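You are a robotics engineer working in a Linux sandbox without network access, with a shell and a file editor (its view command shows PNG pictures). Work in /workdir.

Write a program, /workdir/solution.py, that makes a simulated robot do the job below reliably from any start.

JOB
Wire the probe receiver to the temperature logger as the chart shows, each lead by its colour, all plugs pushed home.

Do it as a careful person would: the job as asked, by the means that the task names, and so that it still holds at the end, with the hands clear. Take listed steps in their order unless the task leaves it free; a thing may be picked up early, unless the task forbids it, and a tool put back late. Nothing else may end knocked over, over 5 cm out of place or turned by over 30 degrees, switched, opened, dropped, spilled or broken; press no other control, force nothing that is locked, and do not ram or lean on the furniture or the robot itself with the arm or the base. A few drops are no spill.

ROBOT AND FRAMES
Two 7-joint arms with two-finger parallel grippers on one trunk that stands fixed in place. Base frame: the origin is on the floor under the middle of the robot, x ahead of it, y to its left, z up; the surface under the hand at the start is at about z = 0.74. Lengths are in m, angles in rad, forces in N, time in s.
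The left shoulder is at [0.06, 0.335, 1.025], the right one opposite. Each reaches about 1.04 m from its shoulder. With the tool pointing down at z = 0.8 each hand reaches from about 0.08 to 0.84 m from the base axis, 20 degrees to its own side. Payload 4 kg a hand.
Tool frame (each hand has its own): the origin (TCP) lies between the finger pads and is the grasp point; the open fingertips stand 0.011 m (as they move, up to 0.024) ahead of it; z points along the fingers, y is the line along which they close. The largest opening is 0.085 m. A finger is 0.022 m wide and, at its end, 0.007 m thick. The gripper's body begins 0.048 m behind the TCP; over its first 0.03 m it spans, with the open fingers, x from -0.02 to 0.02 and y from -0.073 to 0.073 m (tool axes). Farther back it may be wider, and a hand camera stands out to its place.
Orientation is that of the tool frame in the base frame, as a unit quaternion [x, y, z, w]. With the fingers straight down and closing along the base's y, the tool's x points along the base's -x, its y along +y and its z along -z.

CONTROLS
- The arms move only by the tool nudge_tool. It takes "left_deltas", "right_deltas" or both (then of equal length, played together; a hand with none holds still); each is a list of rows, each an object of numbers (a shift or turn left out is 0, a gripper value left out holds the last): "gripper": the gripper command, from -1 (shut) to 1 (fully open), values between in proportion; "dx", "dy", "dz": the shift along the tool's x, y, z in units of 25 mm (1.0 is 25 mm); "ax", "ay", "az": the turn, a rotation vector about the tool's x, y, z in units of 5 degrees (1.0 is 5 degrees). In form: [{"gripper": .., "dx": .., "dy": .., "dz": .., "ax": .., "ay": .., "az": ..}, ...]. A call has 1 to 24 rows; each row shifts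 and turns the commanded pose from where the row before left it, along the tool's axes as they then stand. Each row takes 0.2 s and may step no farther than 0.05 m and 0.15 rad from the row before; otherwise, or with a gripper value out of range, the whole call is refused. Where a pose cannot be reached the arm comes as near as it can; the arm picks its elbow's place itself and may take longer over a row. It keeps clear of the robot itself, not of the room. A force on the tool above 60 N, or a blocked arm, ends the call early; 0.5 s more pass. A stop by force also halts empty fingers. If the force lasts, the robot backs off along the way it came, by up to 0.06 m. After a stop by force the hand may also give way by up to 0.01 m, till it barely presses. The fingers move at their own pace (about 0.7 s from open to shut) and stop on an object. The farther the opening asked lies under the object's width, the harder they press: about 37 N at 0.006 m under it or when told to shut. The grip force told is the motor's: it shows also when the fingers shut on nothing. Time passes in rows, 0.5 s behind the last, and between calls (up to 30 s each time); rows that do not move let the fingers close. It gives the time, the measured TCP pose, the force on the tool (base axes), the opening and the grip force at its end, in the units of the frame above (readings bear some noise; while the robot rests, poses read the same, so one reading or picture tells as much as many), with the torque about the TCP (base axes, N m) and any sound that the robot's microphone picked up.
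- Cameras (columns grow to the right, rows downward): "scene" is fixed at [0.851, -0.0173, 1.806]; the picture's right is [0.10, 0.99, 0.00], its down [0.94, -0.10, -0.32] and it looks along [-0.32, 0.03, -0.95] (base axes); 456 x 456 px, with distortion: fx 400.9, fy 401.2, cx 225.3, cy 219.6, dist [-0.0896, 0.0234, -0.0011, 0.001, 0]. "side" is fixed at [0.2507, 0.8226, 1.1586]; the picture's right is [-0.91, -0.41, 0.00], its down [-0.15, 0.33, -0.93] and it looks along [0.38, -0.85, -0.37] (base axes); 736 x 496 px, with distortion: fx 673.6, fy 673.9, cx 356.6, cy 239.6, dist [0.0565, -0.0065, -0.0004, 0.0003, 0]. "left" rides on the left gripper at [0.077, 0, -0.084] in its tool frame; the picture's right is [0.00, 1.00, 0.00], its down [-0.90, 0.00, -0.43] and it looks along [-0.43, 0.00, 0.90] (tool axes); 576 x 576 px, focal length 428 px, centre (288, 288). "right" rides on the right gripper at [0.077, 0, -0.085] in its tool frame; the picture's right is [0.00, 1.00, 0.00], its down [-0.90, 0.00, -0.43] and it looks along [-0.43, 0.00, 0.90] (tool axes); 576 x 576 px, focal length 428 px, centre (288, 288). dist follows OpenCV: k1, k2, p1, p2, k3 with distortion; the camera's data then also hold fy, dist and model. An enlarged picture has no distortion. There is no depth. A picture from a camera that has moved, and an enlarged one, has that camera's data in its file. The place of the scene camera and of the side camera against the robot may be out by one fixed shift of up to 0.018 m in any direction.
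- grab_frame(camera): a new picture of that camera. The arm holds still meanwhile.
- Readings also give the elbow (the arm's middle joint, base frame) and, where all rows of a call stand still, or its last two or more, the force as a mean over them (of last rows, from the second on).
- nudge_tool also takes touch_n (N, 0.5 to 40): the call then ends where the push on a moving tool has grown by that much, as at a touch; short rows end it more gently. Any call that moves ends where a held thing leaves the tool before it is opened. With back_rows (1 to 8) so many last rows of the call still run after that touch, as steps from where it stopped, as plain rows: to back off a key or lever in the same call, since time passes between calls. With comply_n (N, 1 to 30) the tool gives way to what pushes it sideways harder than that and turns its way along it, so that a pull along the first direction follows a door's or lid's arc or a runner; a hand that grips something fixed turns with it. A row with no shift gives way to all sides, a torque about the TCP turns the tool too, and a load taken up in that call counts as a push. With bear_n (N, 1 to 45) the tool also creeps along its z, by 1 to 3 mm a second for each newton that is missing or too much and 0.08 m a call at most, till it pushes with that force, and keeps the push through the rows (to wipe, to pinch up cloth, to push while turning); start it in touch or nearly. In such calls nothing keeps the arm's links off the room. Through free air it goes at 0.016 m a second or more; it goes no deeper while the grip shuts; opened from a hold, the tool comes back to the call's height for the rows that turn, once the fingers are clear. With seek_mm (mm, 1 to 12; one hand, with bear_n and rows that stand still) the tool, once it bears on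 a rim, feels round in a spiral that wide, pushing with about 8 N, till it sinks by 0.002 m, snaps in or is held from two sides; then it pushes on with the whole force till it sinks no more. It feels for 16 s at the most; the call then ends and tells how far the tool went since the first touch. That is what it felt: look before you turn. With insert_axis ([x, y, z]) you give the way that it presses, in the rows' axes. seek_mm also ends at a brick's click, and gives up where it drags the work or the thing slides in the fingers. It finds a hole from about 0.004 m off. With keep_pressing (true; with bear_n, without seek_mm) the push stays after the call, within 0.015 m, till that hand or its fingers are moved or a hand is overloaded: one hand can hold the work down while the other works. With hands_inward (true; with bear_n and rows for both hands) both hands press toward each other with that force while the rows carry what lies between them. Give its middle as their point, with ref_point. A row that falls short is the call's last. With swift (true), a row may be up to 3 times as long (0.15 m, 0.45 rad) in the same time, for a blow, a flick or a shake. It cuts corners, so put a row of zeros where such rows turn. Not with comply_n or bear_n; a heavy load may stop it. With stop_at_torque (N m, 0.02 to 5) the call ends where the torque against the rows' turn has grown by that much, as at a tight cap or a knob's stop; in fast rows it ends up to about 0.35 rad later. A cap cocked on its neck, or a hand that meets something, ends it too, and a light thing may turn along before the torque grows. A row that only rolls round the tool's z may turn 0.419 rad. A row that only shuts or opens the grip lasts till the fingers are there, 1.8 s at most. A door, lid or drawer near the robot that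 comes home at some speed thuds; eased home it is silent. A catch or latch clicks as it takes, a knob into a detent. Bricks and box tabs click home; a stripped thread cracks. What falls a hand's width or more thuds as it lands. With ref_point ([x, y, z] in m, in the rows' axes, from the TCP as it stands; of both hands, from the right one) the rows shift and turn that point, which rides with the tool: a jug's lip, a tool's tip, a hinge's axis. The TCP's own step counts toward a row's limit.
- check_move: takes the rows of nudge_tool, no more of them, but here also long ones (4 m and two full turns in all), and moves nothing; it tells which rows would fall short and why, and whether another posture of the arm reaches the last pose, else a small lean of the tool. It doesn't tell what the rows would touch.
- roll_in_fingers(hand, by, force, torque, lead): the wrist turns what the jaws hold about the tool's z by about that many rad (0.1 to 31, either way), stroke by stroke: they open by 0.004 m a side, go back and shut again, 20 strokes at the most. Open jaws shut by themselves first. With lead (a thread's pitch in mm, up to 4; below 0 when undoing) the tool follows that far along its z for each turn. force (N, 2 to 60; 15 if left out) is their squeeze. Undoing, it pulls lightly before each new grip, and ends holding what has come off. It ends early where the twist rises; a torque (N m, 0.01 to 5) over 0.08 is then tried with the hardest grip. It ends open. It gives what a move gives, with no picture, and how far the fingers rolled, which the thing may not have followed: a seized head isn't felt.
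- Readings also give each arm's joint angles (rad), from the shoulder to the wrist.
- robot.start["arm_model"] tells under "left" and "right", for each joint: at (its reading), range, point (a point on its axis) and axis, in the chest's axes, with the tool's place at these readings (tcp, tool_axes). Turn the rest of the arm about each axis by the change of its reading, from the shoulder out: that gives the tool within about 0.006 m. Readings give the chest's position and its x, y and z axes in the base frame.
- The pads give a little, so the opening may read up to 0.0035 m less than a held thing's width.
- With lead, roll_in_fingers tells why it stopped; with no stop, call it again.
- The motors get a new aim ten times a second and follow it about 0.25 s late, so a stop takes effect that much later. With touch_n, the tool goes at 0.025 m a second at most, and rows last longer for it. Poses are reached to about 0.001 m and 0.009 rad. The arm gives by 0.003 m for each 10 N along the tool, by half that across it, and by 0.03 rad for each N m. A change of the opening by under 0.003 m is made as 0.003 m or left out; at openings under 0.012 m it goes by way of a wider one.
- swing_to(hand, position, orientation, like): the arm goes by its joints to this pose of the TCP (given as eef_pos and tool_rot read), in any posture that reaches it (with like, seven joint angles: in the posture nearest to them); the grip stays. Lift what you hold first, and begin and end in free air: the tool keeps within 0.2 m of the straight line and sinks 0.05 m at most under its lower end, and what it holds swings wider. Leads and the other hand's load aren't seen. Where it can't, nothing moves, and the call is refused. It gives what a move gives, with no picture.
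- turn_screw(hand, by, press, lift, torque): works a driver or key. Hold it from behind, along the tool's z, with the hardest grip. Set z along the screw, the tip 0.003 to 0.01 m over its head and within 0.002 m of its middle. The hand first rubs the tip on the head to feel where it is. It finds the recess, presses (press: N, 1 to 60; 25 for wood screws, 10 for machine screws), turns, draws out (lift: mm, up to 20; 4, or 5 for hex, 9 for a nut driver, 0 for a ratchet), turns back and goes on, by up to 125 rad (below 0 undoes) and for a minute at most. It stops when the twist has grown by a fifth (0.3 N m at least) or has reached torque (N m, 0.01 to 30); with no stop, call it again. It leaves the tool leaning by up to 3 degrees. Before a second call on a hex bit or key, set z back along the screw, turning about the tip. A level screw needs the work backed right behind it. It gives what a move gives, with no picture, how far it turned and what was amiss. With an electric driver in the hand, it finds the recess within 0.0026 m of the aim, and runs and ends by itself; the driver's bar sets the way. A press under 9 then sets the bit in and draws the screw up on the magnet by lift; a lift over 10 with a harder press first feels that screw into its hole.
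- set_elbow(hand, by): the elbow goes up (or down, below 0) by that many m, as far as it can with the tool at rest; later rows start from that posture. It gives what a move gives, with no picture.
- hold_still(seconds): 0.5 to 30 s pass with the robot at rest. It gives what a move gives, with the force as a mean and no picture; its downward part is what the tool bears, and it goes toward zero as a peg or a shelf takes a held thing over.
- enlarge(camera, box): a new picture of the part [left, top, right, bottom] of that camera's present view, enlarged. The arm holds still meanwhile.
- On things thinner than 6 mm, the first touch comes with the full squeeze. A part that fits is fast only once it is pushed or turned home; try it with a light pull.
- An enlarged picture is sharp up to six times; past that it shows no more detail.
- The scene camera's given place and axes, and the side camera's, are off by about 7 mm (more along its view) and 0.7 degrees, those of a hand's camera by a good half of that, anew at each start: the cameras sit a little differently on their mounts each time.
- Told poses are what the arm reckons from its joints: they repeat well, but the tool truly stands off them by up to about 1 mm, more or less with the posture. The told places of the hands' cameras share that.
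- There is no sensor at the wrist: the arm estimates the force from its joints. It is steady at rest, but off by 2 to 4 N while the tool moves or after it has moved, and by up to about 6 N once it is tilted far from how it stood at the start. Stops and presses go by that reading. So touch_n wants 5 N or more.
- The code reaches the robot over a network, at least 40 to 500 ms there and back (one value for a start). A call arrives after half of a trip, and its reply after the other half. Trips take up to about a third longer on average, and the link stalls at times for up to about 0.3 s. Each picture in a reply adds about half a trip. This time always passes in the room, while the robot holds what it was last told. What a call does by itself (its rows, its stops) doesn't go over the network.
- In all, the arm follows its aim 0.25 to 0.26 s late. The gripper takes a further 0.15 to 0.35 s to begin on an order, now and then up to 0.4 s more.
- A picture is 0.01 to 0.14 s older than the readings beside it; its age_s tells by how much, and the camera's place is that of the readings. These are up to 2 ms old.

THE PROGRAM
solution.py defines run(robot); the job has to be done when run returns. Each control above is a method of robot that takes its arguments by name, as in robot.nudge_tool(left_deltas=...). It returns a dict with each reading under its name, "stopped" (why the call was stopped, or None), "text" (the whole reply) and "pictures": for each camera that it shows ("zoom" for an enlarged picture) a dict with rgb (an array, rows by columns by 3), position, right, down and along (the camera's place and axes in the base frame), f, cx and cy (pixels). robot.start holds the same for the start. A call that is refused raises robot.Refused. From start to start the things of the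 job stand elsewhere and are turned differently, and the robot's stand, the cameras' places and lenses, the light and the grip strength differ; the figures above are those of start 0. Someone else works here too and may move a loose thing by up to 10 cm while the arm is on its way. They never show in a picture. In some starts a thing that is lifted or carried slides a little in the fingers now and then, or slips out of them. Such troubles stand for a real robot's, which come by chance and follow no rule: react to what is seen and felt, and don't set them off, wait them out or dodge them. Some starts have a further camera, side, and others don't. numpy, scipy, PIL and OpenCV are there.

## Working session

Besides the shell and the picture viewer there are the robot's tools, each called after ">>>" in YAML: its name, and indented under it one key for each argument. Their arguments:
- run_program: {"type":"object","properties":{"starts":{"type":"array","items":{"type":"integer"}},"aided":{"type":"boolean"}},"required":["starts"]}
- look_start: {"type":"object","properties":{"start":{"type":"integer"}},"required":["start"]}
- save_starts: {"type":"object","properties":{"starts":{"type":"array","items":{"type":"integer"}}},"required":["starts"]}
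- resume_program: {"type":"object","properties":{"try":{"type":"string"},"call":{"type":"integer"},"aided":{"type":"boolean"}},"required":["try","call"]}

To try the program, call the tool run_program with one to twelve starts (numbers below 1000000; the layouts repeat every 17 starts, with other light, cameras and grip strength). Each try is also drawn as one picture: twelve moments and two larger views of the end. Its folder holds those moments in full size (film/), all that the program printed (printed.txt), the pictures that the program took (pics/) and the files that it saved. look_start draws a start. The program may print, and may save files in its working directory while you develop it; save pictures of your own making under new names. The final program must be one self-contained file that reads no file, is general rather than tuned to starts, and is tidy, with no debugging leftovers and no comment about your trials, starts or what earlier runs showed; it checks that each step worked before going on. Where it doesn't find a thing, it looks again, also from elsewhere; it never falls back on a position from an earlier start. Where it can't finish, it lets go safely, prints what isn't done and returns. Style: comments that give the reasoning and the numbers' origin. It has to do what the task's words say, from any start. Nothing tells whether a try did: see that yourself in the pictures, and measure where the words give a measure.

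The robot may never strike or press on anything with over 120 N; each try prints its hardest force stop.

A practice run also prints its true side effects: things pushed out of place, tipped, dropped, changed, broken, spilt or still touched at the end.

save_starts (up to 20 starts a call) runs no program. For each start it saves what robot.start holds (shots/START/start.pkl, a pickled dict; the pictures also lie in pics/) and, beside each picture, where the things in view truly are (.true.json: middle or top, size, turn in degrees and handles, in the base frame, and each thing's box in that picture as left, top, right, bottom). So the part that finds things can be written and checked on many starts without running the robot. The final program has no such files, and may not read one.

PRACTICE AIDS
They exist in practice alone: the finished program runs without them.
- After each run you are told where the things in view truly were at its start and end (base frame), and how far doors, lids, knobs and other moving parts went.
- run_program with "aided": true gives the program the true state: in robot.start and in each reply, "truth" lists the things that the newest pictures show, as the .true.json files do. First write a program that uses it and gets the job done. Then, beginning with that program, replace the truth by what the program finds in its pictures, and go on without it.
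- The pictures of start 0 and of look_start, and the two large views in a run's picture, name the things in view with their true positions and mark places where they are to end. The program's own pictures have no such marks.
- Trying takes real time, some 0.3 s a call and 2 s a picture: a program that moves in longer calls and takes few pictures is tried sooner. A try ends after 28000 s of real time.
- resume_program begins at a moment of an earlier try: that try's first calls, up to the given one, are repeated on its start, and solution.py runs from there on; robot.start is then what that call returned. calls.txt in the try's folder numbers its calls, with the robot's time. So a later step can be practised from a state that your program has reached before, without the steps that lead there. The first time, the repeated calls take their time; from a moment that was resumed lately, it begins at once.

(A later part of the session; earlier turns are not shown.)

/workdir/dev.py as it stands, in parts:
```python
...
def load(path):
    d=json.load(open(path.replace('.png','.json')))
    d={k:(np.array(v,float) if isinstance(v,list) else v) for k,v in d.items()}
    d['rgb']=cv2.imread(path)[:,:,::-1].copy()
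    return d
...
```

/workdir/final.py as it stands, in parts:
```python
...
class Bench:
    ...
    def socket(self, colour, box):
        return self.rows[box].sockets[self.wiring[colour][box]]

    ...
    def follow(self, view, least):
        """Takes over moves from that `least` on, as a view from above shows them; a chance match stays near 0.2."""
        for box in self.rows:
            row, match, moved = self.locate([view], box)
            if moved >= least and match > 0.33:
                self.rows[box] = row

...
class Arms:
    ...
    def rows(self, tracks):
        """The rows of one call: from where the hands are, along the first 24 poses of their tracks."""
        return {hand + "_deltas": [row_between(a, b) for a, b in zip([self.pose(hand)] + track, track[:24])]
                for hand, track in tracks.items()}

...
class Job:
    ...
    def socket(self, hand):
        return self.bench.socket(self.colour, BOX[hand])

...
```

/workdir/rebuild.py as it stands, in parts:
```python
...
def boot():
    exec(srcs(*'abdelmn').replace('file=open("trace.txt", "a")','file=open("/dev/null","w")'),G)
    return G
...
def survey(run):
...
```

```bash
cd /workdir && cat src/d_plugs.py src/l_k_bench.py
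```

```text
# ---------------------------------------------------------------- colours

# Hue of each lead and the tolerance round it, in degrees; the warm ones lie close together.
HUES = {"red": (2, 10), "orange": (20, 9), "yellow": (44, 10),
        "green": (130, 25), "blue": (221, 18), "purple": (271, 20)}


def likeness(rgb, colour):
    """0 to 1 for each pixel: how much it looks like that lead's plastic."""
    rgb = np.asarray(rgb, np.float32)
    hue, saturation, value = cv2.cvtColor(rgb.reshape(-1, 1, 3), cv2.COLOR_RGB2HSV).reshape(-1, 3).T
    # Greys stay under a saturation of 0.18 and plastic is over 0.35; in dark pixels it is mostly grain.
    vivid = np.clip((saturation * value / (value + 12) - 0.18) / 0.17, 0, 1)
    if colour == "white":
        like = (1 - vivid) * np.clip((value - 35) / 25, 0, 1)
    else:
        like = vivid * np.clip(3 - 2.5 * abs(wrap(hue - HUES[colour][0])) / HUES[colour][1], 0, 1)
    return like.reshape(rgb.shape[:-1])


# ---------------------------------------------------------------- plugs

# A plug's measured build, along its axis from the body's middle: half sizes of the body, the radius of its edges,
# and (place, radius) of the ends of the black boot and of the pin.
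BODY = np.array([0.007, 0.007, 0.014])
ROUNDING = 0.003
BOOT = np.array([[-0.014, 0.0045], [-0.022, 0.003]])
PIN = np.array([[0.014, 0.00175], [0.028, 0.00175]])

FAINT = 0.08  # a relative step in colour that is just clear of the pictures' grain
# Shares of the outline that lie on edges: a plug is there if half of it does, and beyond doubt at two thirds.
SEEN, CLEARLY_SEEN = 0.5, 0.65
HOME_GAP = 0.0025  # a plug with less than this under its body is past its snap
# The bands (mm) in which an outline seeks its edges, one after the other.
COARSE, FINE = (3, 2.2, 1.6, 1.2, 0.9, 0.7, 0.5, 0.4), (1.6, 1.2, 0.9, 0.7, 0.5, 0.4, 0.3, 0.25, 0.2)
# The weights of the outline's parts: the shiny pin is faint, the pads hide the sides, a socket hides the pin.
FREE = dict(side=1, end=1, boot=1, pin=0.4, tip=2)
GRIPPED = dict(FREE, side=0, tip=4)
SEATED = dict(FREE, pin=0, tip=0)


class Plug:
    """The middle of a plug's body and its axes; the third axis points along the pin."""

    def __init__(self, centre, axes, score=0.0):
        self.centre, self.axes, self.score = np.asarray(centre, float), axes, score

    @classmethod
    def along(cls, centre, axis, face):
        axis = unit(axis)
        face = unit(face - axis * (face @ axis))
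        return cls(centre, np.column_stack([face, np.cross(axis, face), axis]))

    @property
    def axis(self):
        return self.axes[:, 2]

    @property
    def tip(self):
        return self.centre + PIN[1, 0] * self.axis

    def into(self, pose):
        """The plug in the frame of a tool that stands at that pose; `out_of` is the way back."""
        return Plug(pose[1].T @ (self.centre - pose[0]), pose[1].T @ self.axes, self.score)

    def out_of(self, pose):
        return Plug(pose[0] + pose[1] @ self.centre, pose[1] @ self.axes, self.score)


def plug_skeleton():
    """Points on the lines that the plug's outline keeps a radius from: place, line, side, radius, part."""
    e, inner, rows = np.eye(3), BODY - ROUNDING, []
    for k in range(3):
        for i in (-1, 1):
            for j in (-1, 1):
                side = i * e[k - 1] + j * e[k - 2]
                part, count = ("side", 7) if k == 2 else ("end", 4)
                for t in np.linspace(-0.9, 0.9, count):
                    rows.append(((side + t * e[k]) * inner, e[k], side, ROUNDING, part))
    for part, ends, shares in (("boot", BOOT, (0.25, 0.45, 0.65, 0.85)), ("pin", PIN, (0.15, 0.35, 0.55, 0.75))):
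        for t in shares:
            place, radius = ends[0] + t * (ends[1] - ends[0])
            rows += [(place * e[2], sign * e[2], 0 * e[2], radius, part) for sign in (-1, 1)]
    return [np.array(column) for column in zip(*rows)]


SKELETON = plug_skeleton()


def outline(eye):
    """The visible outline for a camera at `eye` in the plug's frame: points, outward normals and parts."""
    place, line, side, radius, part = SKELETON
    normal = np.cross(line, place - eye)
    normal /= np.linalg.norm(normal, axis=1, keepdims=True)
    normal *= np.where((normal * side).sum(1) < 0, -1, 1)[:, None]
    keep = (normal * side).min(1) > -1e-9
    point, normal, part = (place + radius[:, None] * normal)[keep], normal[keep], part[keep]
    # The body's round corners, the pin's tip, and the boot's foot where it shows against the body.
    toward, across = unit([eye[0], eye[1], 0]), unit([-eye[1], eye[0], 0])
    lengthwise = np.cross(unit(eye), across)
    angles = np.radians([30, 60, 120, 150, 210, 240, 300, 330])[:, None]
    fan = np.cos(angles) * across + np.sin(angles) * lengthwise
    extras = [(np.sign(n) * (BODY - ROUNDING) + ROUNDING * n, n, "end") for n in fan]
    extras += [((PIN[1, 0] - 0.0002) * UP + 0.0005 * lengthwise, lengthwise, "tip")]
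    if eye[2] < -BODY[2]:
        for s in (-0.4, 0, 0.4):
            extras.append((BOOT[0, 0] * UP + BOOT[0, 1] * unit(toward + s * across), lengthwise, "boot"))
    point, normal, part = (np.concatenate([old, new]) for old, new in zip((point, normal, part), zip(*extras)))
    # The body hides what lies behind it, and the pin or boot that points at the camera hides some of its edge.
    spans = np.sort([(s * (BODY - 1e-4) - point) / (eye - point + 1e-12) for s in (-1, 1)], 0)
    hidden = (spans[0].max(1) < spans[1].min(1)) & (spans[1].min(1) > 0)
    girth = np.where(point[:, 2] > 0, PIN[0, 1], BOOT[0, 1]) + 0.0003
    covered = (abs(point @ across) < girth) & (point[:, 2] * np.sign(eye[2]) > 0) & (abs(eye[2]) > BODY[2])
    # An end's edge that is seen nearly along its length tells nothing.
    telling = (part != "end") | (abs(normal[:, 2]) > 0.25)
    keep = np.where(np.isin(part, ("side", "end")), ~covered, ~hidden) & telling
    return point[keep], normal[keep], part[keep]


def edge_profiles(view, plug, colour, reach):
    """How strong an edge of the right kind lies at each offset across each point of the outline.

    Gives the points, normals and parts, the offsets, the strengths, and what a pixel covers at the plug.
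    """
    point, normal, part = outline(plug.axes.T @ (view.position - plug.centre))
    point, normal = point @ plug.axes.T, normal @ plug.axes.T
    pixel = np.linalg.norm(plug.centre - view.position) / view.K[0, 0]
    step = max(pixel / 2, reach / 14)
    # The colours on the two sides are taken 0.7 mm off, clear of the sheen on the round edges.
    count, off = int(np.ceil(reach / step)), max(4, int(0.0007 / step))
    offsets = step * np.arange(-count - off, count + off + 1)
    along = np.cross(normal, unit(plug.centre - view.position))
    lines = plug.centre + point[:, None] + offsets[:, None] * normal[:, None]
    # Three lines side by side, as far apart as the outline's points allow, average the grain out.
    along *= np.where(part == "side", 0.0009, 0.0003)[:, None]
    pixels = view.project(lines + np.array([-1, 0, 1])[:, None, None, None] * along[:, None])
    image, grain = view.smoothed(step / pixel)
    rgb = sample(image, pixels).mean(0)
    like = likeness(rgb, colour)

    def at(values, shift):
        return values[:, off + shift:off + shift + 2 * count + 1]

    inner, outer = at(rgb, -off).max(-1), at(rgb, off).max(-1)
    jump = np.square(at(rgb, 2) - at(rgb, -2)).sum(-1)
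    edge = np.sqrt(np.maximum(jump - (1.3 * grain) ** 2, 0)) / (np.maximum(inner, outer) + 25)
    # The body's edge has the lead's colour inside and not outside; the boot's has black inside.
    fits = at(like, -off) * (1 if colour == "white" else 1 - 0.9 * at(like, off))
    black = np.clip(2.6 - 3 * inner / (outer + 1), 0, 1)
    edge *= np.select([np.isin(part, ("side", "end"))[:, None], part[:, None] == "boot"], [fits, black], 1.0)
    inside = ((pixels[1, :, count + off] > 2) & (pixels[1, :, count + off] < view.size - 3)).all(1)
    return point, normal, part, offsets[off:-off], edge * inside[:, None], pixel


def fit_plug(views, guess, colour, shifts, turns, reaches=COARSE, parts=FREE):
    """Pulls the plug's outline onto the edges in the views, in ever narrower bands (mm).

    Each row of `shifts` and `turns` is a direction divided by how far the guess may be off along or about it.
    Each view may see the plug 0.4 mm aside, as an arm stands a little off its readings. The score is the
    share of the outline that ends on an edge.
    """
    centre, axes, slack = guess.centre, guess.axes, np.zeros((len(views), 3))
    prior = block_diag(shifts.T @ shifts, turns.T @ turns, np.eye(slack.size) / (0.0004 if views[1:] else 1e-6) ** 2)
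    for reach in np.array(reaches) / 1000:
        matrix = prior.copy()
        vector = prior @ np.r_[guess.centre - centre, rotvec(guess.axes @ axes.T), -slack.ravel()]
        for k, view in enumerate(views):
            shown = Plug(centre + slack[k], axes)
            point, normal, part, offsets, edge, pixel = edge_profiles(view, shown, colour, 2 * reach)
            # Each point is drawn to its strongest near edge; faint and far edges count for little.
            width = max(reach, pixel)
            pull = edge ** 3 * np.exp(-0.5 * (offsets / width) ** 2) + 1e-12
            offset = pull @ offsets / pull.sum(1)
            strength = pull.max(1) ** (1 / 3)
            weight = strength ** 2 / (strength ** 2 + FAINT ** 2) / (1 + (2 * offset / width) ** 2)
            weight *= np.array([parts[name] for name in part]) / max(0.4 * width, 0.5 * pixel) ** 2
            own_slack = [normal * (j == k) for j in range(len(views))]
            slope = np.column_stack([normal, np.cross(point, normal), *own_slack])
            matrix += slope.T @ (weight[:, None] * slope)
            vector += slope.T @ (weight * offset)
        change = np.linalg.solve(matrix, vector)
        centre, axes, slack = centre + change[:3], turn(change[3:6]) @ axes, slack + change[6:].reshape(-1, 3)
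    shares = []
    for view, aside in zip(views, slack):
        *_, part, _, edge, _ = edge_profiles(view, Plug(centre + aside, axes), colour, 0.0002)
        share = edge.max(1) ** 2 / (edge.max(1) ** 2 + FAINT ** 2)
        shares.append(np.average(share, weights=[parts[name] for name in part]))
    return Plug(centre, axes, float(np.mean(shares)))


def plug_spots(flat, seen, colour, step, angles, boot_at):
    """Likely plugs in a picture to scale, the best first: (pixel, direction of the pin in the picture).

    A plug is a smooth patch of its colour between two long edges, with the black boot at one end. The edges
    matter most for the white one, which in the shade is as grey as the table.
    """
    like, value = likeness(flat, colour) * seen, flat.max(-1)
    near = np.ones((3, 3), np.uint8)
    brightness = 4 * (cv2.dilate(value, near) + 25)[..., None]
    dx, dy = cv2.Sobel(flat, -1, 1, 0) / brightness, cv2.Sobel(flat, -1, 0, 1) / brightness
    half = int(0.026 / step)
    rows, columns = step * np.mgrid[-half:half + 1, -half:half + 1]

    def mean(image, mask):
        return cv2.filter2D(image.astype(np.float32), -1, (mask / mask.sum()).astype(np.float32))

    scores, directions = [], np.column_stack([np.cos(np.radians(angles)), np.sin(np.radians(angles))])
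    for c, s in directions:
        along, across = c * columns + s * rows, c * rows - s * columns
        body, boot = abs(along) < 0.6 * boot_at, (abs(along + boot_at) < 0.003) & (abs(across) < 0.0025)
        edge = np.square(np.float32(c) * dy - np.float32(s) * dx).sum(-1)
        edge = edge / (edge + max(FAINT ** 2, 9 * np.median(edge[seen])))
        # Seen askew, the body is a little wider than its 0.014 m.
        sides = [mean(cv2.dilate(edge, near), body & (abs(across - offset) < 0.001)) for offset in (-0.0078, 0.0078)]
        core = body & (abs(across) < 0.0045)
        dark = np.clip(1.6 - 2 * mean(value, boot) / (mean(value, core) + 1), 0, 1)
        flanks = mean(like, body & (abs(abs(across) - 0.0125) < 0.002)) * (colour != "white")
        shape = (0.5 * sum(sides) + np.minimum(*sides) + 1.5 * dark - flanks) / 3.5
        scores.append(mean(like * (1 - 0.5 * edge), core) * shape)
    # A quarter of the full score passes, since the fit of the outline has the last word.
    best = np.argmax(scores, 0)
    return [(peak, directions[best[peak[1], peak[0]]])
            for peak in peaks(np.max(scores, 0).astype(np.float32), 0.25, 2 * int(0.008 / step) + 1)[:10]]


def fit_lying(view, guess, colour, spread=(0,)):
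    """A plug that lies on a face, or that its cord props up: at 22 degrees the pin touches the table.

    The fit starts from the guess shifted by each of `spread`, along and across the plug.
    """
    level, fits = unit(guess.axis * [1, 1, 0]), []
    across, shifts = np.cross(UP, level), np.diag(1 / np.array([0.005, 0.005, 0.001]))
    for tilt, ahead, aside in product(np.radians([0, 11, 22]), spread, spread):
        z = TABLE_Z + BODY[0] * np.cos(tilt) + BODY[2] * np.sin(tilt)
        centre = view.at_height(view.project(guess.centre + ahead * level + aside * across), z)
        start = Plug.along(centre, level * np.cos(tilt) - UP * np.sin(tilt), UP)
        fits.append(fit_plug([view], start, colour, shifts, np.array([UP / 0.2, start.axis / 0.08, across / 0.05])))
    # Most plugs lie flat, so a propped one has to fit better by a margin.
    return max(fits, key=lambda plug: plug.score + 0.1 * plug.axis[2])


def lying_plugs(view, colour, low, high):
    """The plugs of that colour that lie in a rectangle of the table."""
    # What is seen of a lying plug is about 0.01 m high, and its boot 0.019 m from its middle.
    plan, plugs = Plan(low, high, TABLE_Z + 0.010, 0.0015), []
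    flat, seen = plan.draw(view, view.smoothed(0.7)[0])
    for pixel, (c, s) in plug_spots(flat, seen, colour, plan.step, np.arange(0, 360, 15), 0.019):
        guess = Plug.along(plan.place(pixel) - 0.003 * UP, c * plan.across + s * plan.down, UP)
        plugs.append(fit_lying(view, guess, colour))
    return sorted(plugs, key=lambda plug: -plug.score)


def find_hanging(view, colour, expected):
    """The likeliest plug that hangs pin down within 0.06 m of the expected place, by this one view, or None."""
    ray = unit(expected - view.position)
    across, step = unit(np.cross(ray, UP)), 0.001
    down = np.cross(ray, across)
    corner = expected - 0.085 * (across + down)
    image, _ = view.smoothed(0.6 * step * view.K[0, 0] / np.linalg.norm(expected - view.position))
    flat, seen = view.flatten(corner, step * across, step * down, (171, 171), image)
    seen[:25] = seen[-25:] = seen[:, :25] = seen[:, -25:] = False
    # A dark box behind the plug passes for its boot and draws the spot aside, so upright guesses beside it are
    # tried too. One view hardly tells depth or roll, so each guess is tried at several of both.
    guesses = []
    for pixel, (c, s) in plug_spots(flat, seen, colour, step, np.arange(50, 131, 10), 0.0165)[:3]:
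        spot = corner + step * (pixel[0] * across + pixel[1] * down)
        guesses.append((spot, c * abs(down[2]) * across - s * UP))
        guesses += [(spot + aside * across, -UP) for aside in (-0.004, 0, 0.004)]
    plugs = [Plug.along(view.position + scale * (spot - view.position), axis, heading(azimuth(ray) + roll))
             for spot, axis in guesses for scale in (0.9, 1.0, 1.1) for roll in (0, 45)]
    plugs = [fit_plug([view], plug, colour, np.eye(3) / 0.015, np.eye(3) / 0.25) for plug in plugs]
    plugs = [plug for plug in plugs if np.linalg.norm(plug.centre - expected) < 0.06]
    return max(plugs, key=lambda plug: plug.score, default=None)


def fit_hanging(views, guess, colour):
    """The best fit to all the views, from guesses spread along the first view's ray and round the plug's axis."""
    def best(guesses, reaches):
        fits = [fit_plug(views, each, colour, np.eye(3) / 0.02, np.eye(3) / 0.3, reaches) for each in guesses]
        return max(fits, key=lambda plug: plug.score)

    ray = unit(guess.centre - views[0].position)
    rough = best([Plug.along(guess.centre + depth * ray, unit(guess.axis - UP), heading(roll))
                  for depth in (-0.016, -0.008, 0, 0.008, 0.016) for roll in (0, 30, 60)], (4,) + COARSE[:5])
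    return best([Plug(rough.centre, rough.axes @ turn(np.radians(roll) * UP)) for roll in (0, 22, 45, 68)], FINE)


def fit_held(view, pose, guess, colour):
    """A plug between the pads, in the tool's frame: it can only have slid or turned in the pads' plane."""
    shifts = (pose[1] / [0.006, 0.0007, 0.006]).T
    turns = (pose[1] / [0.03, 0.2, 0.03]).T
    fits = []
    for slide in (-0.005, 0, 0.005):
        for tilt in (-0.2, 0, 0.2):
            start = Plug(guess.centre + slide * guess.axis, turn([0, tilt, 0]) @ guess.axes).out_of(pose)
            fits.append(fit_plug([view], start, colour, shifts, turns, (3, 2.2) + FINE, GRIPPED).into(pose))
    # Print behind the plug can mimic its edges, so a fit that has turned far has to be clearly the better one.
    return max(fits, key=lambda plug: plug.score - 0.25 * np.linalg.norm(plug.axis - guess.axis))


def fit_seated(view, socket, colour):
    """A plug that stands in that socket, and the gap under its body; only that and its roll are open."""
    shifts = np.diag(1 / np.array([0.0007, 0.0007, 0.005]))
    turns = np.diag(1 / np.array([0.02, 0.02, 0.4]))
    guesses = [Plug.along(socket + (BODY[2] + gap) * UP, -UP, heading(roll))
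               for gap in (0, 0.004, 0.008, 0.012) for roll in (0, 30, 60)]
    fits = [fit_plug([view], guess, colour, shifts, turns, (2.2,) + FINE, SEATED) for guess in guesses]
    plug = max(fits, key=lambda plug: plug.score)
    return plug, plug.centre[2] - BODY[2] - socket[2]


# ---------------------------------------------------------------- the bench

SHIFT = 0.005  # a box seen from afar may seem to have moved by less than this when it has not


class Bench:
    """The rows of sockets, the print on the boxes, what the chart asks for, and the leads wired so far."""

    def __init__(self, rows, prints, wiring):
        self.rows, self.prints, self.wiring = rows, prints, wiring
        self.wired = []

    @property
    def middle(self):
        return sum(row.centre for row in self.rows.values()) / 2

    def socket(self, colour, box):
        return self.rows[box].sockets[self.wiring[colour][box]]

    def clearance(self, place):
        return min(row.clearance(place, box) for box, row in self.rows.items())

    def locate(self, views, box):
        """(row, match, how far its sockets have moved at most)."""
        row, match = track_box(views, self.rows[box], box, self.prints[box])
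        log("TRACK", box, "match %.2f moved %.1f" % (match, 1000 * np.linalg.norm(row.sockets - self.rows[box].sockets, axis=1).max()))  # DEV
        return row, match, np.linalg.norm(row.sockets - self.rows[box].sockets, axis=1).max()

    def unmoved(self, views):
        """Even a faint match tells that much, for a chance one would not fall on the very place."""
        return all(self.locate(views, box)[2] < SHIFT for box in self.rows)

    def follow(self, view, least):
        """Takes over moves from that `least` on, as a view from above shows them; a chance match stays near 0.2."""
        for box in self.rows:
            row, match, moved = self.locate([view], box)
            if moved >= least and match > 0.33:
                self.rows[box] = row

    def free_station(self):
        """Table before the boxes where a lead may hang: near the robot's middle, so that both arms reach it."""
        def cramped(place):
            # A hand beside the hanging plug needs 0.05 m, and the lead swings by a further 0.04 m.
            room = self.clearance(place)
            return 20 * max(0.05 - room, 0) + 1.5 * max(0.09 - room, 0) + abs(place[1] - 0.02) - 0.1 * place[0]

        # Nearer than 0.41 m, the wrist of a leaning hand meets the robot's trunk.
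        places = [np.array([x, y, TABLE_Z]) for x in np.arange(0.41, 0.5, 0.01) for y in np.arange(-0.26, 0.31, 0.02)]
        return min(places, key=cramped)

    def room(self, pose):
        """The least gap between the hand and the boxes, the plugs that may stand in them, and the chart."""
        gaps = []
        for point in pose[0] + HULL @ pose[1].T:
            height = point[2] - TABLE_Z
            for box, row in self.rows.items():
                gaps.append(max(row.clearance(point, box), height - BOX_HEIGHT))
                gaps.append(max(row.nearest(point)[1] - 0.012, height - BOX_HEIGHT - 0.044))
            # The chart is 0.42 m wide, stands 0.125 m behind the receiver's sockets and leans back by 30 degrees.
            x, y, _ = point - self.rows["receiver"].centre
            gaps.append(max(abs(y) - 0.22, 0.87 * (0.125 - x) + 0.5 * height))
        return min(gaps)

    def way_out(self, plug):
        """The level shift across a lead that frees its cord where it may lie caught under the edge of a box.

        Pulled along that edge or upward, the cord would drag the box with it.
        """
        # The cord runs 0.26 m back from the plug and wanders up to 0.05 m aside.
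        if min(self.clearance(plug.centre - back * plug.axis) for back in np.arange(0, 0.27, 0.02)) > 0.05:
            return np.zeros(3)
        # A step toward the cord makes it an arc round the catch, so that the cord is not drawn taut.
        across = unit(np.cross(UP, plug.axis))
        return 0.065 * np.sign(across @ (plug.centre - self.middle)) * across + 0.02 * np.cross(UP, across)

    def berth(self, pose):
        """The level shift, never toward the chart, that takes a pose clear of the wired leads' loops."""
        sockets = [self.socket(colour, box) for colour in self.wired for box in self.rows]
        gaps = [(point - socket) * [1, 1, 0] for point in pose[0] + HULL @ pose[1].T for socket in sockets]
        x, y, _ = gap = min(gaps, key=np.linalg.norm, default=np.ones(3))
        # A cord of 0.26 m between sockets 0.095 m apart can flop 0.11 m aside.
        return unit([min(x, 0), y, 0]) * np.clip(0.11 - np.linalg.norm(gap), 0, 0.08)
```

```bash
cd /workdir && cat src/m_arm.py src/l_holds.py rebuild.py endsheet.py
```

```text
# ---------------------------------------------------------------- moving

def yaw_of(axes):
    """The tool's heading, counted so that a turn never crosses the stop of the wrist's last joint."""
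    return wrap(azimuth(axes[:, 1]) + 90, 60)


def shifted(pose, by):
    return pose[0] + by, pose[1]


def backed(pose, by):
    return shifted(pose, -by * pose[1][:, 2])


def split_turn(a, b):
    """The turn from one pose to another, as a turn about the vertical and a rest about the tool's axes."""
    swivel = np.radians(yaw_of(b[1]) - yaw_of(a[1])) * UP
    return swivel, rotvec(a[1].T @ turn(-swivel) @ b[1])


def row_between(a, b):
    """The row of nudge_tool from one pose to another, in its units of 25 mm and 5 degrees."""
    shift = a[1].T @ (b[0] - a[0]) / 0.025
    spin = np.degrees(rotvec(a[1].T @ b[1])) / 5
    return dict(zip(("dx", "dy", "dz", "ax", "ay", "az"), map(float, np.r_[shift, spin])))


def grip_command(opening):
    return float(np.clip(2 * opening / WIDE_OPEN - 1, -1, 1))


class Arms:
    """The two arms: turns lists of poses into rows, and keeps the latest readings."""

    def __init__(self, robot):
        self.robot = robot
        self.reading = robot.start
        self.cameras = {hand: Camera(robot.start["pictures"][hand]) for hand in HANDS}

    def pose(self, hand):
        return (np.array(self.reading[hand + "_eef_pos"], float),
                Rotation.from_quat(self.reading[hand + "_tool_rot"]).as_matrix())

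    def width(self, hand):
        return self.reading[hand + "_grip_width"]

    def force(self, hand):
        return np.array(self.reading[hand + "_wrist_force"], float)

    def look(self, hand, at=None, radius=0.04):
        """A picture from a hand's camera; with `at`, an enlarged one of a ball round that place."""
        if at is None:
            reply = self.robot.grab_frame(camera=hand)
            self.truth(reply)  # DEV
            return View(reply["pictures"][hand], self.cameras[hand])
        position, axes = self.pose(hand)
        x, y, z = CAMERA_AXES.T @ (axes.T @ (at - position) - CAMERA_AT)
        # Enlarging gains detail up to six times.
        half = int(np.clip(FOCAL * radius / z, PICTURE / 12, PICTURE / 2))
        middle = np.clip(PICTURE / 2 + FOCAL * np.array([x, y]) / z, half, PICTURE - half).astype(int)
        reply = self.robot.enlarge(camera=hand, box=[*map(int, middle - half), *map(int, middle + half)])
        self.truth(reply)  # DEV
        return View(reply["pictures"]["zoom"], self.cameras[hand])

    def truth(self, reply):  # DEV
        self.last_truth = reply.get("truth")  # DEV
        self.count = getattr(self, "count", 0) + 1  # DEV
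        log("   pic", self.count)  # DEV

    def swing(self, hand, pose, like):
        """Goes to a pose by the joints, ending in the posture nearest to `like`; if that is refused, by rows."""
        position, quaternion = pose[0].tolist(), Rotation.from_matrix(pose[1]).as_quat().tolist()
        try:
            self.reading = self.robot.swing_to(hand=hand, position=position, orientation=quaternion, like=like)
        except self.robot.Refused:
            self.move({hand: [pose]})
        self.trace([hand])  # DEV

    def nudge(self, rows, **options):
        self.reading = self.robot.nudge_tool(**{hand + "_deltas": some for hand, some in rows.items()}, **options)

    def miss(self, hand, goal):
        """How far a hand is from a pose; a turn counts as it moves a point 0.1 m away."""
        position, axes = self.pose(hand)
        return np.linalg.norm(position - goal[0]) + 0.1 * np.linalg.norm(rotvec(axes.T @ goal[1]))

    def tracks(self, paths, step):
        """Divides {hand: [pose, ...]} into rows, leg by leg; `step` is a row's length, or one for each leg."""
        tracks = {hand: [self.pose(hand)] for hand in paths}
        poses = list(zip(*paths.values()))
        for ends, length in zip(poses, np.broadcast_to(step, len(poses))):
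            legs = [(track, track[-1], end, *split_turn(track[-1], end)) for track, end in zip(tracks.values(), ends)]
            # A row may turn 0.15 rad; 0.12 leaves room for the first one, which begins at the measured pose.
            count = max(max(np.linalg.norm(b[0] - a[0]) / length, np.linalg.norm(a[1].T @ swivel + rest) / 0.12)
                        for _, a, b, swivel, rest in legs)
            for share in np.linspace(0, 1, max(1, int(np.ceil(count))) + 1)[1:]:
                for track, a, b, swivel, rest in legs:
                    track.append((a[0] + share * (b[0] - a[0]), turn(share * swivel) @ a[1] @ turn(share * rest)))
        return {hand: track[1:] for hand, track in tracks.items()}

    def rows(self, tracks):
        """The rows of one call: from where the hands are, along the first 24 poses of their tracks."""
        return {hand + "_deltas": [row_between(a, b) for a, b in zip([self.pose(hand)] + track, track[:24])]
                for hand, track in tracks.items()}

    def can_move(self, paths):
        reply = self.robot.check_move(**self.rows(self.tracks(paths, 0.04)))
        log("   CHECK", reply["text"][:300])  # DEV
        return "short by" not in reply["text"]

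    def move(self, paths, step=0.04, opening=None, **options):
        """Plays the hands' paths together; tells whether they got to the end."""
        tracks = self.tracks(paths, step)
        while all(tracks.values()):
            rows = self.rows(tracks)
            if opening is not None:
                for some in rows.values():
                    some[0]["gripper"] = grip_command(opening)
            self.reading = self.robot.nudge_tool(**rows, **options)
            self.trace(paths, tracks, 23)  # DEV
            short = "out of reach" in self.reading["text"]
            astray = short and any(self.miss(hand, track[:24][-1]) > 0.05 for hand, track in tracks.items())
            if self.reading["stopped"] or astray:
                return False
            tracks = {hand: track[24:] for hand, track in tracks.items()}
            # A hand that fell a little short rejoins its track in steps that a row allows.
            if short and all(tracks.values()):
                way_back = self.tracks({hand: track[:1] for hand, track in tracks.items()}, 0.02)
                tracks = {hand: way_back[hand] + track[1:] for hand, track in tracks.items()}
        return not short

    def grip(self, hands, opening):
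        """A row that only moves the fingers lasts until they are there."""
        self.nudge({hand: [{"gripper": grip_command(opening)}] for hand in hands})
        self.trace(hands)  # DEV

    def trace(self, hands, tracks=None, last=None):  # DEV
        r = self.reading  # DEV
        extra = [l for l in r["text"].split("\n") if not l.startswith(("stops so far", "clock", "left_", "right_", "chest", "left joints", "right joints"))]  # DEV
        for h in hands:  # DEV
            p = self.pose(h)[0]  # DEV
            e = "" if tracks is None else ((p - tracks[h][min(last, len(tracks[h]) - 1)][0]) * 1000).round(1)  # DEV
            log("   t", r["clock"], h, p, e, "F", r[h + "_wrist_force"], "w", r[h + "_grip_width"], "q", np.round(r[h + "_joint angles"], 2))  # DEV
        if extra:  # DEV
            log("   NOTE", r["clock"], extra)  # DEV


# ---------------------------------------------------------------- holds

# The cord leaves a plug along its axis, so the hand has to lean out of its way. At 41 degrees the cord clears
# the gripper's body, and the camera, which is then underneath, still clears the boxes.
LEAN = 41
FINGER_CORNERS = np.array([[-0.011, 0, 0.024], [0.011, 0, 0.024]])  # of the shut fingers, by the description
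WRIST = 0.31  # from the TCP back to the wrist's bending joint, by the arm model
SHOULDER = np.array([0.06, 0.335, 1.025])  # the left one
# Points on the hand's hull with the fingers a third open: tips, links, knuckles, body and camera.
HULL = np.array([(x, side * y, z) for side in (-1, 1) for x, y, z in (
    (-0.011, 0.021, 0.024), (0.011, 0.021, 0.024), (-0.013, 0.035, -0.02), (0.013, 0.035, -0.02),
    (-0.02, 0.062, -0.07), (0.02, 0.062, -0.07), (-0.04, 0.04, -0.14), (0.04, 0.04, -0.14), (0.1, 0.03, -0.08))])


def eye_pose(target, yaw, lean, distance):
    """The tool's pose that puts the target in the middle of its camera's picture."""
    axes = tool_axes(yaw, lean)
    return target - axes @ (CAMERA_AT + distance * CAMERA_AXES[:, 2]), axes


def hold_pose(plug, side, lean=LEAN):
    """The tool on a plug, leaning from its axis toward `side`, with the fingers 5 mm short of its front face."""
    a = plug.axis
    side = unit(side - a * (a @ side))
    c, s = np.cos(np.radians(lean)), np.sin(np.radians(lean))
    x, z = c * side + s * a, c * a - s * side
    back = FINGER_CORNERS[1] @ [s, 0, c] - BODY[2] + 0.005
    # 9 mm off the axis the pads still cover the plug's whole width.
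    return plug.centre - back * a + 0.009 * side, np.column_stack([x, np.cross(z, x), z])


def over_table(pose, gap):
    """The pose, raised or lowered until the fingers stand that far above the table."""
    return shifted(pose, (TABLE_Z + gap - (pose[0] + FINGER_CORNERS @ pose[1].T)[:, 2].min()) * UP)


def pick_pose(plug, crosswise):
    """The tool on a lying plug, just clear of the table: from behind, as it is held for a socket, or crosswise."""
    if crosswise:
        # Upright the hand reaches to x = 0.76; beyond, it leans over a pin that points at the robot.
        lean = np.clip(200 * (plug.centre[0] - 0.72), 0, 35) * min(plug.axis[0], 0)
        return over_table((plug.centre, tool_axes(wrap(2 * azimuth(plug.axis)) / 2, lean)), 0.005)
    pose = hold_pose(Plug.along(plug.centre, plug.axis, UP), UP)
    return max(pose, over_table(pose, 0.0025), key=lambda pose: pose[0][2])


def reach(hand, pose):
    """From a shoulder to its wrist; the arm spans 0.27 to 0.73 m of this."""
    return pose[0] - WRIST * pose[1][:, 2] - SHOULDER * [1, SIDE[hand], 1]


def within_reach(hand, pose):
    """The pose, drawn toward the shoulder if the arm would be nearly straight in it."""
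    arm = reach(hand, pose)
    return shifted(pose, -unit(arm) * max(np.linalg.norm(arm) - 0.7, 0))


def lean_of(held):
    """The angle from the fingers to the pin of a held plug."""
    return float(np.degrees(np.arctan2(held.axis[0], held.axis[2])))


def fit_for_socket(held):
    """Whether the plug can go home in this hold: the fingers clear the box, and the pads reach past its axis."""
    corners = (FINGER_CORNERS - held.centre) @ np.column_stack([held.axis, np.cross([0, 1, 0], held.axis)])
    # 13 degrees more would set the camera on the box, and as much less the gripper's body on the cord.
    # The pads hide part of the outline, so a lower score than SEEN passes.
    gripped = 0.002 < corners[1, 0] < BODY[2] - 0.0005 and corners[0, 1] < 0
    return held.score > 0.4 and abs(lean_of(held) - LEAN) < 13 and gripped


def hanging_pose(held, axes, place):
    """The holder's pose in which the lead's other pin just touches the table at that place."""
    plug = held.out_of((np.zeros(3), axes))
    # Hanging straight, the far pin ends 0.327 m from this boot. The cord's bend from an upright boot to hanging
    # down uses up to 0.045 m of that, and sets the pin 0.04 m aside.
    bend = np.arccos(np.clip(plug.axis[2], -1, 1)) / 2
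    out = unit(-plug.axis * [1, 1, 0] + 1e-3 * axes[:, 2] * [1, 1, 0])
    boot = plug.centre + BOOT[1, 0] * plug.axis
    return place - boot - 0.04 * np.sin(bend) * out + (0.327 - 0.045 * (1 - np.cos(bend))) * UP, axes


def laying_axes(held, yaw):
    """The tool's axes that make a held plug level, with its pin toward `yaw`."""
    return tool_axes(yaw + 180 * (lean_of(held) < 0), abs(lean_of(held)) - 90)
# rebuilds the survey of a run from its saved pictures
import glob,os,pickle,numpy as np
from dev import *
G={}
def boot():
    exec(srcs(*'abdelmn').replace('file=open("trace.txt", "a")','file=open("/dev/null","w")'),G)
    return G
def files(run):
    return [f for f in sorted(glob.glob(f'runs/{run}/pics/*.png'),key=lambda f:int(os.path.basename(f).split('_')[0])) if not os.path.basename(f).startswith('000')]
def survey(run):
    g=G;C={h:g['Camera'](load(f'runs/{run}/pics/000_{h}.png')) for h in('left','right')}
    fs=[f for f in files(run) if not f.endswith(('scene.png','side.png'))][:9]
    V=[g['View'](load(f),C[f[:-4].split('_')[-1]]) for f in fs]
    z=0.781;rings=[r for v in V for r in g['find_rings'](v,(0.42,-0.35),(0.85,0.35),z)]
    rows={b:g['whole_row']([r for r in rings if r.box==b and r.view is V[0]]) for b in('receiver','logger')}
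    rows=g['adjust'](rings,rows,list(C.values()))
    for v in V: v.correct()
    tops=[V[i] for i in(0,1,3,4)]
    lines=[l for v in V[6:8] for l in g['chart_lines'](v,rows['receiver'])]
    wiring=g['read_chart'](lines,{b:[g['socket_labels'](v,rows[b],b) for v in tops] for b in rows})
    prints={b:np.median([g['top_print'](v,rows[b],b) for v in tops],0) for b in rows}
    return g['Bench'](rows,prints,wiring),C
import sys,glob,os,cv2,numpy as np
from dev import sheet
def inspection(run):
    fs=sorted(glob.glob(f'runs/{run}/pics/*.png'),key=lambda f:int(os.path.basename(f).split('_')[0]))
    k=max(i for i,f in enumerate(fs) if f.endswith('_left.png'))
    return fs[k],fs[k+1:]
runs=sys.argv[2:]
ims=[]
for r in runs:
    top,views=inspection(r)
    im=cv2.imread(views[0]);im=(255*(im/255.)**0.75).astype(np.uint8)
    im=cv2.resize(im[60:440,60:520],None,fx=1.5,fy=1.5,interpolation=cv2.INTER_CUBIC)
    cv2.putText(im,r+' views %d'%len(views),(5,20),0,0.6,(0,255,255),2,cv2.LINE_AA)
    ims.append(im)
while len(ims)%2: ims.append(ims[0]*0)
cv2.imwrite(sys.argv[1],np.vstack([np.hstack(ims[i:i+2]) for i in range(0,len(ims),2)]))
```

```bash
cd /workdir && cat > t27.py <<'E'
from rebuild import *
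import sys
g=boot();exec(open('cand.py').read(),g)
run='044_start590866';B,C=survey(run)
P=lambda n,h:g['View'](load(glob.glob(f'runs/{run}/pics/{n:03d}_*.png')[0]),C[h])
Row=g['Row']
def sight(n,colour):
    v=P(n,'left');row=B.rows['receiver'];s=B.socket(colour,'receiver')
    for r in [r for r in g['find_rings'](v,s[:2]-0.06,s[:2]+0.06,s[2]) if r.box=='receiver']:
        if np.linalg.norm(r.place-s)<0.007: B.rows['receiver']=Row(*row.centre+r.place-s,row.yaw)
def show(n,colour):
    v=P(n,'left');row=B.rows['receiver'];s=B.socket(colour,'receiver');k=B.wiring[colour]['receiver']
    p,gap=g['fit_seated'](v,s,colour);o='%d %s old gap %.1f score %.2f'%(n,colour,gap*1000,p.score)
    for name in('by_arc','by_print'):
        q,m=g[name](v,row,k,'receiver',B.prints['receiver']);p,gap=g['fit_seated'](v,q,colour)
        o+=' | %s %s match %.2f gap %.1f score %.2f'%(name,((q-s)*1000).round(1)[:2],m,gap*1000,p.score)
    print(o)
for n in(70,73): sight(n,'green')
show(96,'green')
for n in(148,150): sight(n,'yellow')
for n in(166,181,197,202): show(n,'yellow')
B.follow(P(225,'left'),0.005)
for n in(277,279): sight(n,'white')
for n in(301,316,331,343): show(n,'white')
E
python t27.py; cat runs/044_start32656/printed.txt; ls runs/044_start32656/pics | tail -20; python endsheet.py v/e1.png 044_start32656 044_start590866 044_start694314 044_start284921
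```

```text
96 green old gap 0.5 score 0.98 | by_arc [ 0.3 -0.3] match 0.93 gap 0.3 score 0.98 | by_print [ 0.7 -0. ] match 0.64 gap 0.3 score 0.98
166 yellow old gap 2.0 score 0.95 | by_arc [ 0.3 -4.2] match 0.91 gap 1.0 score 0.91 | by_print [ 0.6 -3.7] match 0.57 gap 1.0 score 0.93
181 yellow old gap -2.1 score 0.14 | by_arc [ 6.3 -3.9] match 0.29 gap 2.4 score 0.14 | by_print [ 3.  11.3] match 0.21 gap 0.6 score 0.05
197 yellow old gap -0.2 score 0.06 | by_arc [ 0.3 12. ] match 0.38 gap -0.4 score 0.11 | by_print [2.8 3.6] match 0.17 gap -2.8 score 0.14
202 yellow old gap 2.2 score 0.07 | by_arc [  0.6 -11.1] match 0.30 gap -1.7 score 0.07 | by_print [  3.7 -15.8] match 0.21 gap -3.3 score 0.07
301 white old gap 1.7 score 0.93 | by_arc [ 0.3 -2.4] match 0.89 gap 1.3 score 0.90 | by_print [ 0.8 -2.3] match 0.57 gap 1.3 score 0.90
316 white old gap 2.2 score 0.39 | by_arc [11.1 -5.1] match 0.92 gap 1.1 score 0.97 | by_print [11.5 -4.8] match 0.47 gap 1.2 score 0.97
331 white old gap 6.1 score 0.35 | by_arc [-4.2  9.9] match 0.34 gap 9.5 score 0.34 | by_print [ 15.6 -13.7] match 0.49 gap 1.2 score 0.94
343 white old gap 2.2 score 0.37 | by_arc [-4.5  9.6] match 0.32 gap 1.4 score 0.25 | by_print [ 13.3 -15.4] match 0.51 gap 1.0 score 0.94
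Not done: the blue plug is not seen home in the logger.
Not done: the red plug is not seen home in the logger.
525_zoom.json
525_zoom.png
526_zoom.json
526_zoom.png
534_zoom.json
534_zoom.png
545_zoom.json
545_zoom.png
556_zoom.json
556_zoom.png
563_left.json
563_left.png
567_right.json
567_right.png
569_right.json
569_right.png
571_right.json
571_right.png
573_right.json
573_right.png
```

View /workdir/v/e1.png

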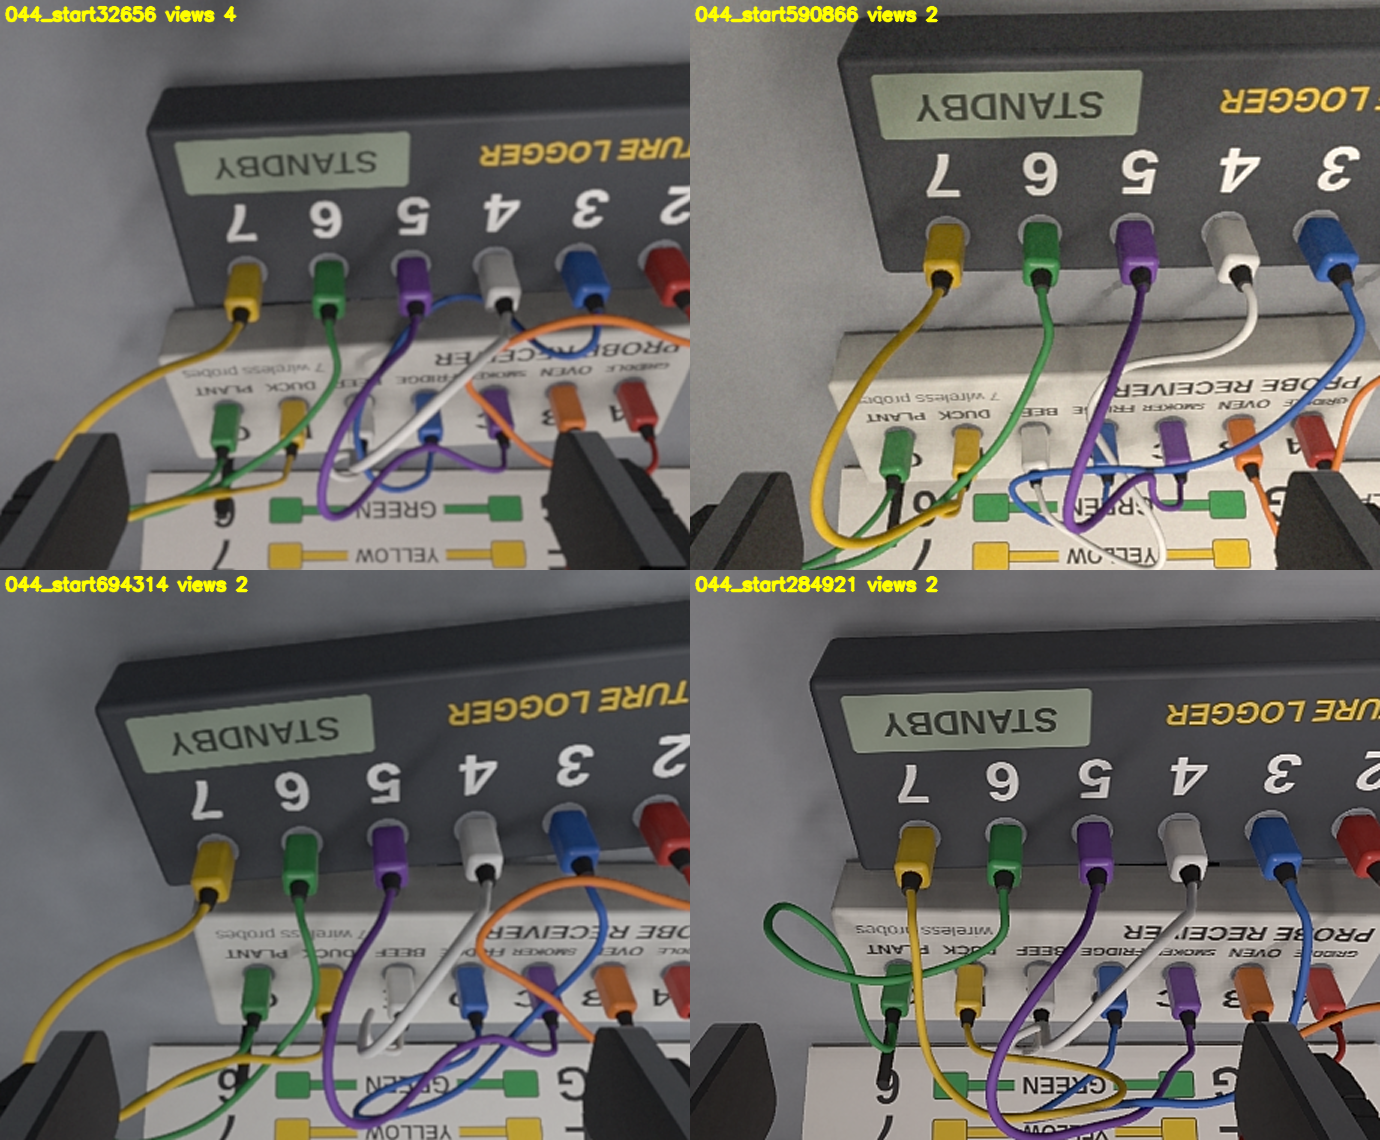

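```bash
cd /workdir && cat > t28.py <<'E'
from rebuild import *
import sys
from multiprocessing import Pool
g=boot();exec(open('cand.py').read(),g)
def inspection(run):
    fs=sorted(glob.glob(f'runs/{run}/pics/*.png'),key=lambda f:int(os.path.basename(f).split('_')[0]))
    k=max(i for i,f in enumerate(fs) if f.endswith('_left.png'))
    return fs[k],fs[k+1:]
def one(run):
    B,C=survey(run);top,views=inspection(run)
    old={b:r for b,r in B.rows.items()}
    B.follow(g['View'](load(top),C['left']),0)
    out=[]
    for n,f in enumerate(views):
        v=g['View'](load(f),C['right'])
        for colour in B.wiring:
            for box in('receiver','logger'):
                s=B.socket(colour,box);p,gap=g['fit_seated'](v,s,colour)
                q,m=g['by_arc'](v,B.rows[box],B.wiring[colour][box],box);p2,gap2=g['fit_seated'](v,q,colour)
                out.append((run,n,colour,box,gap*1000,p.score,*((q-s)*1000)[:2],m,gap2*1000,p2.score))
    pickle.dump((old,B.rows),open('/tmp/x.pkl','wb')) if 0 else None
    return out
if __name__=='__main__':
    runs=sorted(os.path.basename(r) for r in glob.glob('runs/04[34]_*'))
    with Pool(2) as P: O=sum(P.map(one,runs,1),[])
    pickle.dump(O,open('insp.pkl','wb'))
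    for o in O:
        if '32656' in o[0]: print(o[1:4],np.round(o[4:],2))
E
time python t28.py
```

```text
(0, 'blue', 'receiver') [ 1.29  0.68  2.7   0.6   0.53 -1.    0.66]
(0, 'blue', 'logger') [2.45 0.93 0.9  0.3  0.72 1.52 0.93]
(0, 'green', 'receiver') [ 1.2   0.94  2.7   0.3   0.61 -0.67  0.95]
(0, 'green', 'logger') [2.34 0.94 0.9  0.3  0.72 1.34 0.94]
(0, 'orange', 'receiver') [ 0.2   0.87  3.    1.2   0.6  -1.98  0.87]
(0, 'orange', 'logger') [2.3  0.61 1.2  0.6  0.71 1.14 0.61]
(0, 'purple', 'receiver') [ 1.98  0.83  2.7   1.2   0.53 -0.46  0.82]
(0, 'purple', 'logger') [2.56 0.91 0.9  0.3  0.7  1.57 0.92]
(0, 'red', 'receiver') [ 2.11  0.98  3.    1.5   0.6  -0.33  0.98]
(0, 'red', 'logger') [2.22 0.94 1.2  0.6  0.73 0.9  0.94]
(0, 'white', 'receiver') [-0.01  0.7   1.8   0.9   0.42  0.24  0.69]
(0, 'white', 'logger') [ 0.03  0.97  1.2   0.3   0.73 -0.8   0.97]
(0, 'yellow', 'receiver') [-0.19  0.83  2.1   0.6   0.56 -0.26  0.83]
(0, 'yellow', 'logger') [2.29 0.94 0.9  0.6  0.7  1.61 0.94]
(1, 'blue', 'receiver') [ 1.74  0.77  3.3   0.9   0.5  -0.66  0.81]
(1, 'blue', 'logger') [3.24 0.95 1.8  0.6  0.71 1.15 0.95]
(1, 'green', 'receiver') [ 0.25  0.56  0.3  -6.6   0.44 -2.15  0.27]
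(1, 'green', 'logger') [1.54 0.95 1.5  1.2  0.71 0.97 0.95]
(1, 'orange', 'receiver') [ 1.    0.97  3.    0.9   0.58 -1.38  0.97]
(1, 'orange', 'logger') [3.26 0.95 1.8  0.6  0.74 1.14 0.95]
(1, 'purple', 'receiver') [ 1.7   0.83  3.3   0.9   0.6  -0.84  0.83]
(1, 'purple', 'logger') [2.42 0.94 1.5  0.9  0.69 1.41 0.94]
(1, 'red', 'receiver') [ 1.82  0.88  3.9   0.3   0.47 -0.87  0.88]
(1, 'red', 'logger') [3.27 0.91 1.5  0.6  0.71 1.43 0.91]
(1, 'white', 'receiver') [-0.75  0.85  2.1   0.9   0.54 -1.97  0.84]
(1, 'white', 'logger') [ 0.6   0.97  1.8   0.6   0.69 -0.58  0.96]
(1, 'yellow', 'receiver') [-0.56  0.73  2.4   0.9   0.59 -1.96  0.73]
(1, 'yellow', 'logger') [0.95 0.97 1.5  1.8  0.62 0.94 0.97]
(2, 'blue', 'receiver') [ 0.92  0.71  3.    0.3   0.54 -0.99  0.71]
(2, 'blue', 'logger') [2.88 0.94 1.5  0.3  0.67 1.46 0.94]
(2, 'green', 'receiver') [0.59 0.78 3.3  0.   0.49 0.35 0.79]
(2, 'green', 'logger') [1.41 0.95 1.8  1.2  0.66 1.21 0.95]
(2, 'orange', 'receiver') [ 1.05  0.96  3.    0.6   0.64 -1.22  0.96]
(2, 'orange', 'logger') [3.76 0.97 1.5  0.3  0.79 1.61 0.97]
(2, 'purple', 'receiver') [ 1.83  0.91  3.3   0.6   0.61 -0.47  0.93]
(2, 'purple', 'logger') [1.9  0.94 1.5  0.9  0.65 1.38 0.94]
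(2, 'red', 'receiver') [ 1.91  0.85  3.3   0.6   0.57 -0.87  0.85]
(2, 'red', 'logger') [2.92 0.94 1.5  0.3  0.73 0.96 0.94]
(2, 'white', 'receiver') [-1.65  0.84  2.7   0.6   0.51 -3.11  0.84]
(2, 'white', 'logger') [-0.61  0.95  1.5   0.9   0.69 -1.4   0.95]
(2, 'yellow', 'receiver') [ 0.72  0.66  3.    0.3   0.49 -1.15  0.64]
(2, 'yellow', 'logger') [0.71 0.96 1.5  1.8  0.62 1.15 0.96]
(3, 'blue', 'receiver') [ 1.16  0.64  2.1   0.3   0.61 -0.78  0.61]
(3, 'blue', 'logger') [ 2.05  0.92  0.9  -0.3   0.7   1.46  0.92]
(3, 'green', 'receiver') [ 0.55  0.98  2.1   0.3   0.67 -1.03  0.98]
(3, 'green', 'logger') [2.44 0.95 0.9  0.3  0.74 1.47 0.95]
(3, 'orange', 'receiver') [-0.04  0.97  2.1   0.3   0.59 -1.63  0.97]
(3, 'orange', 'logger') [1.52 0.97 0.9  0.   0.68 1.06 0.97]
(3, 'purple', 'receiver') [ 1.42  0.71  1.8  -0.3   0.59  0.23  0.71]
(3, 'purple', 'logger') [2.33 0.93 0.9  0.   0.71 1.32 0.93]
(3, 'red', 'receiver') [ 0.22  0.98  2.7   0.9   0.58 -1.69  0.98]
(3, 'red', 'logger') [ 1.72  0.94  0.9  -0.3   0.68  1.33  0.94]
(3, 'white', 'receiver') [-2.18  0.6   1.5   0.    0.42 -3.14  0.56]
(3, 'white', 'logger') [-0.15  0.96  0.9  -0.3   0.72 -0.55  0.95]
(3, 'yellow', 'receiver') [1.8  0.82 1.5  0.3  0.61 0.98 0.83]
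(3, 'yellow', 'logger') [2.16 0.95 0.9  0.3  0.75 1.13 0.96]
real	1m33.450s
user	2m58.740s
sys	0m1.484s
```

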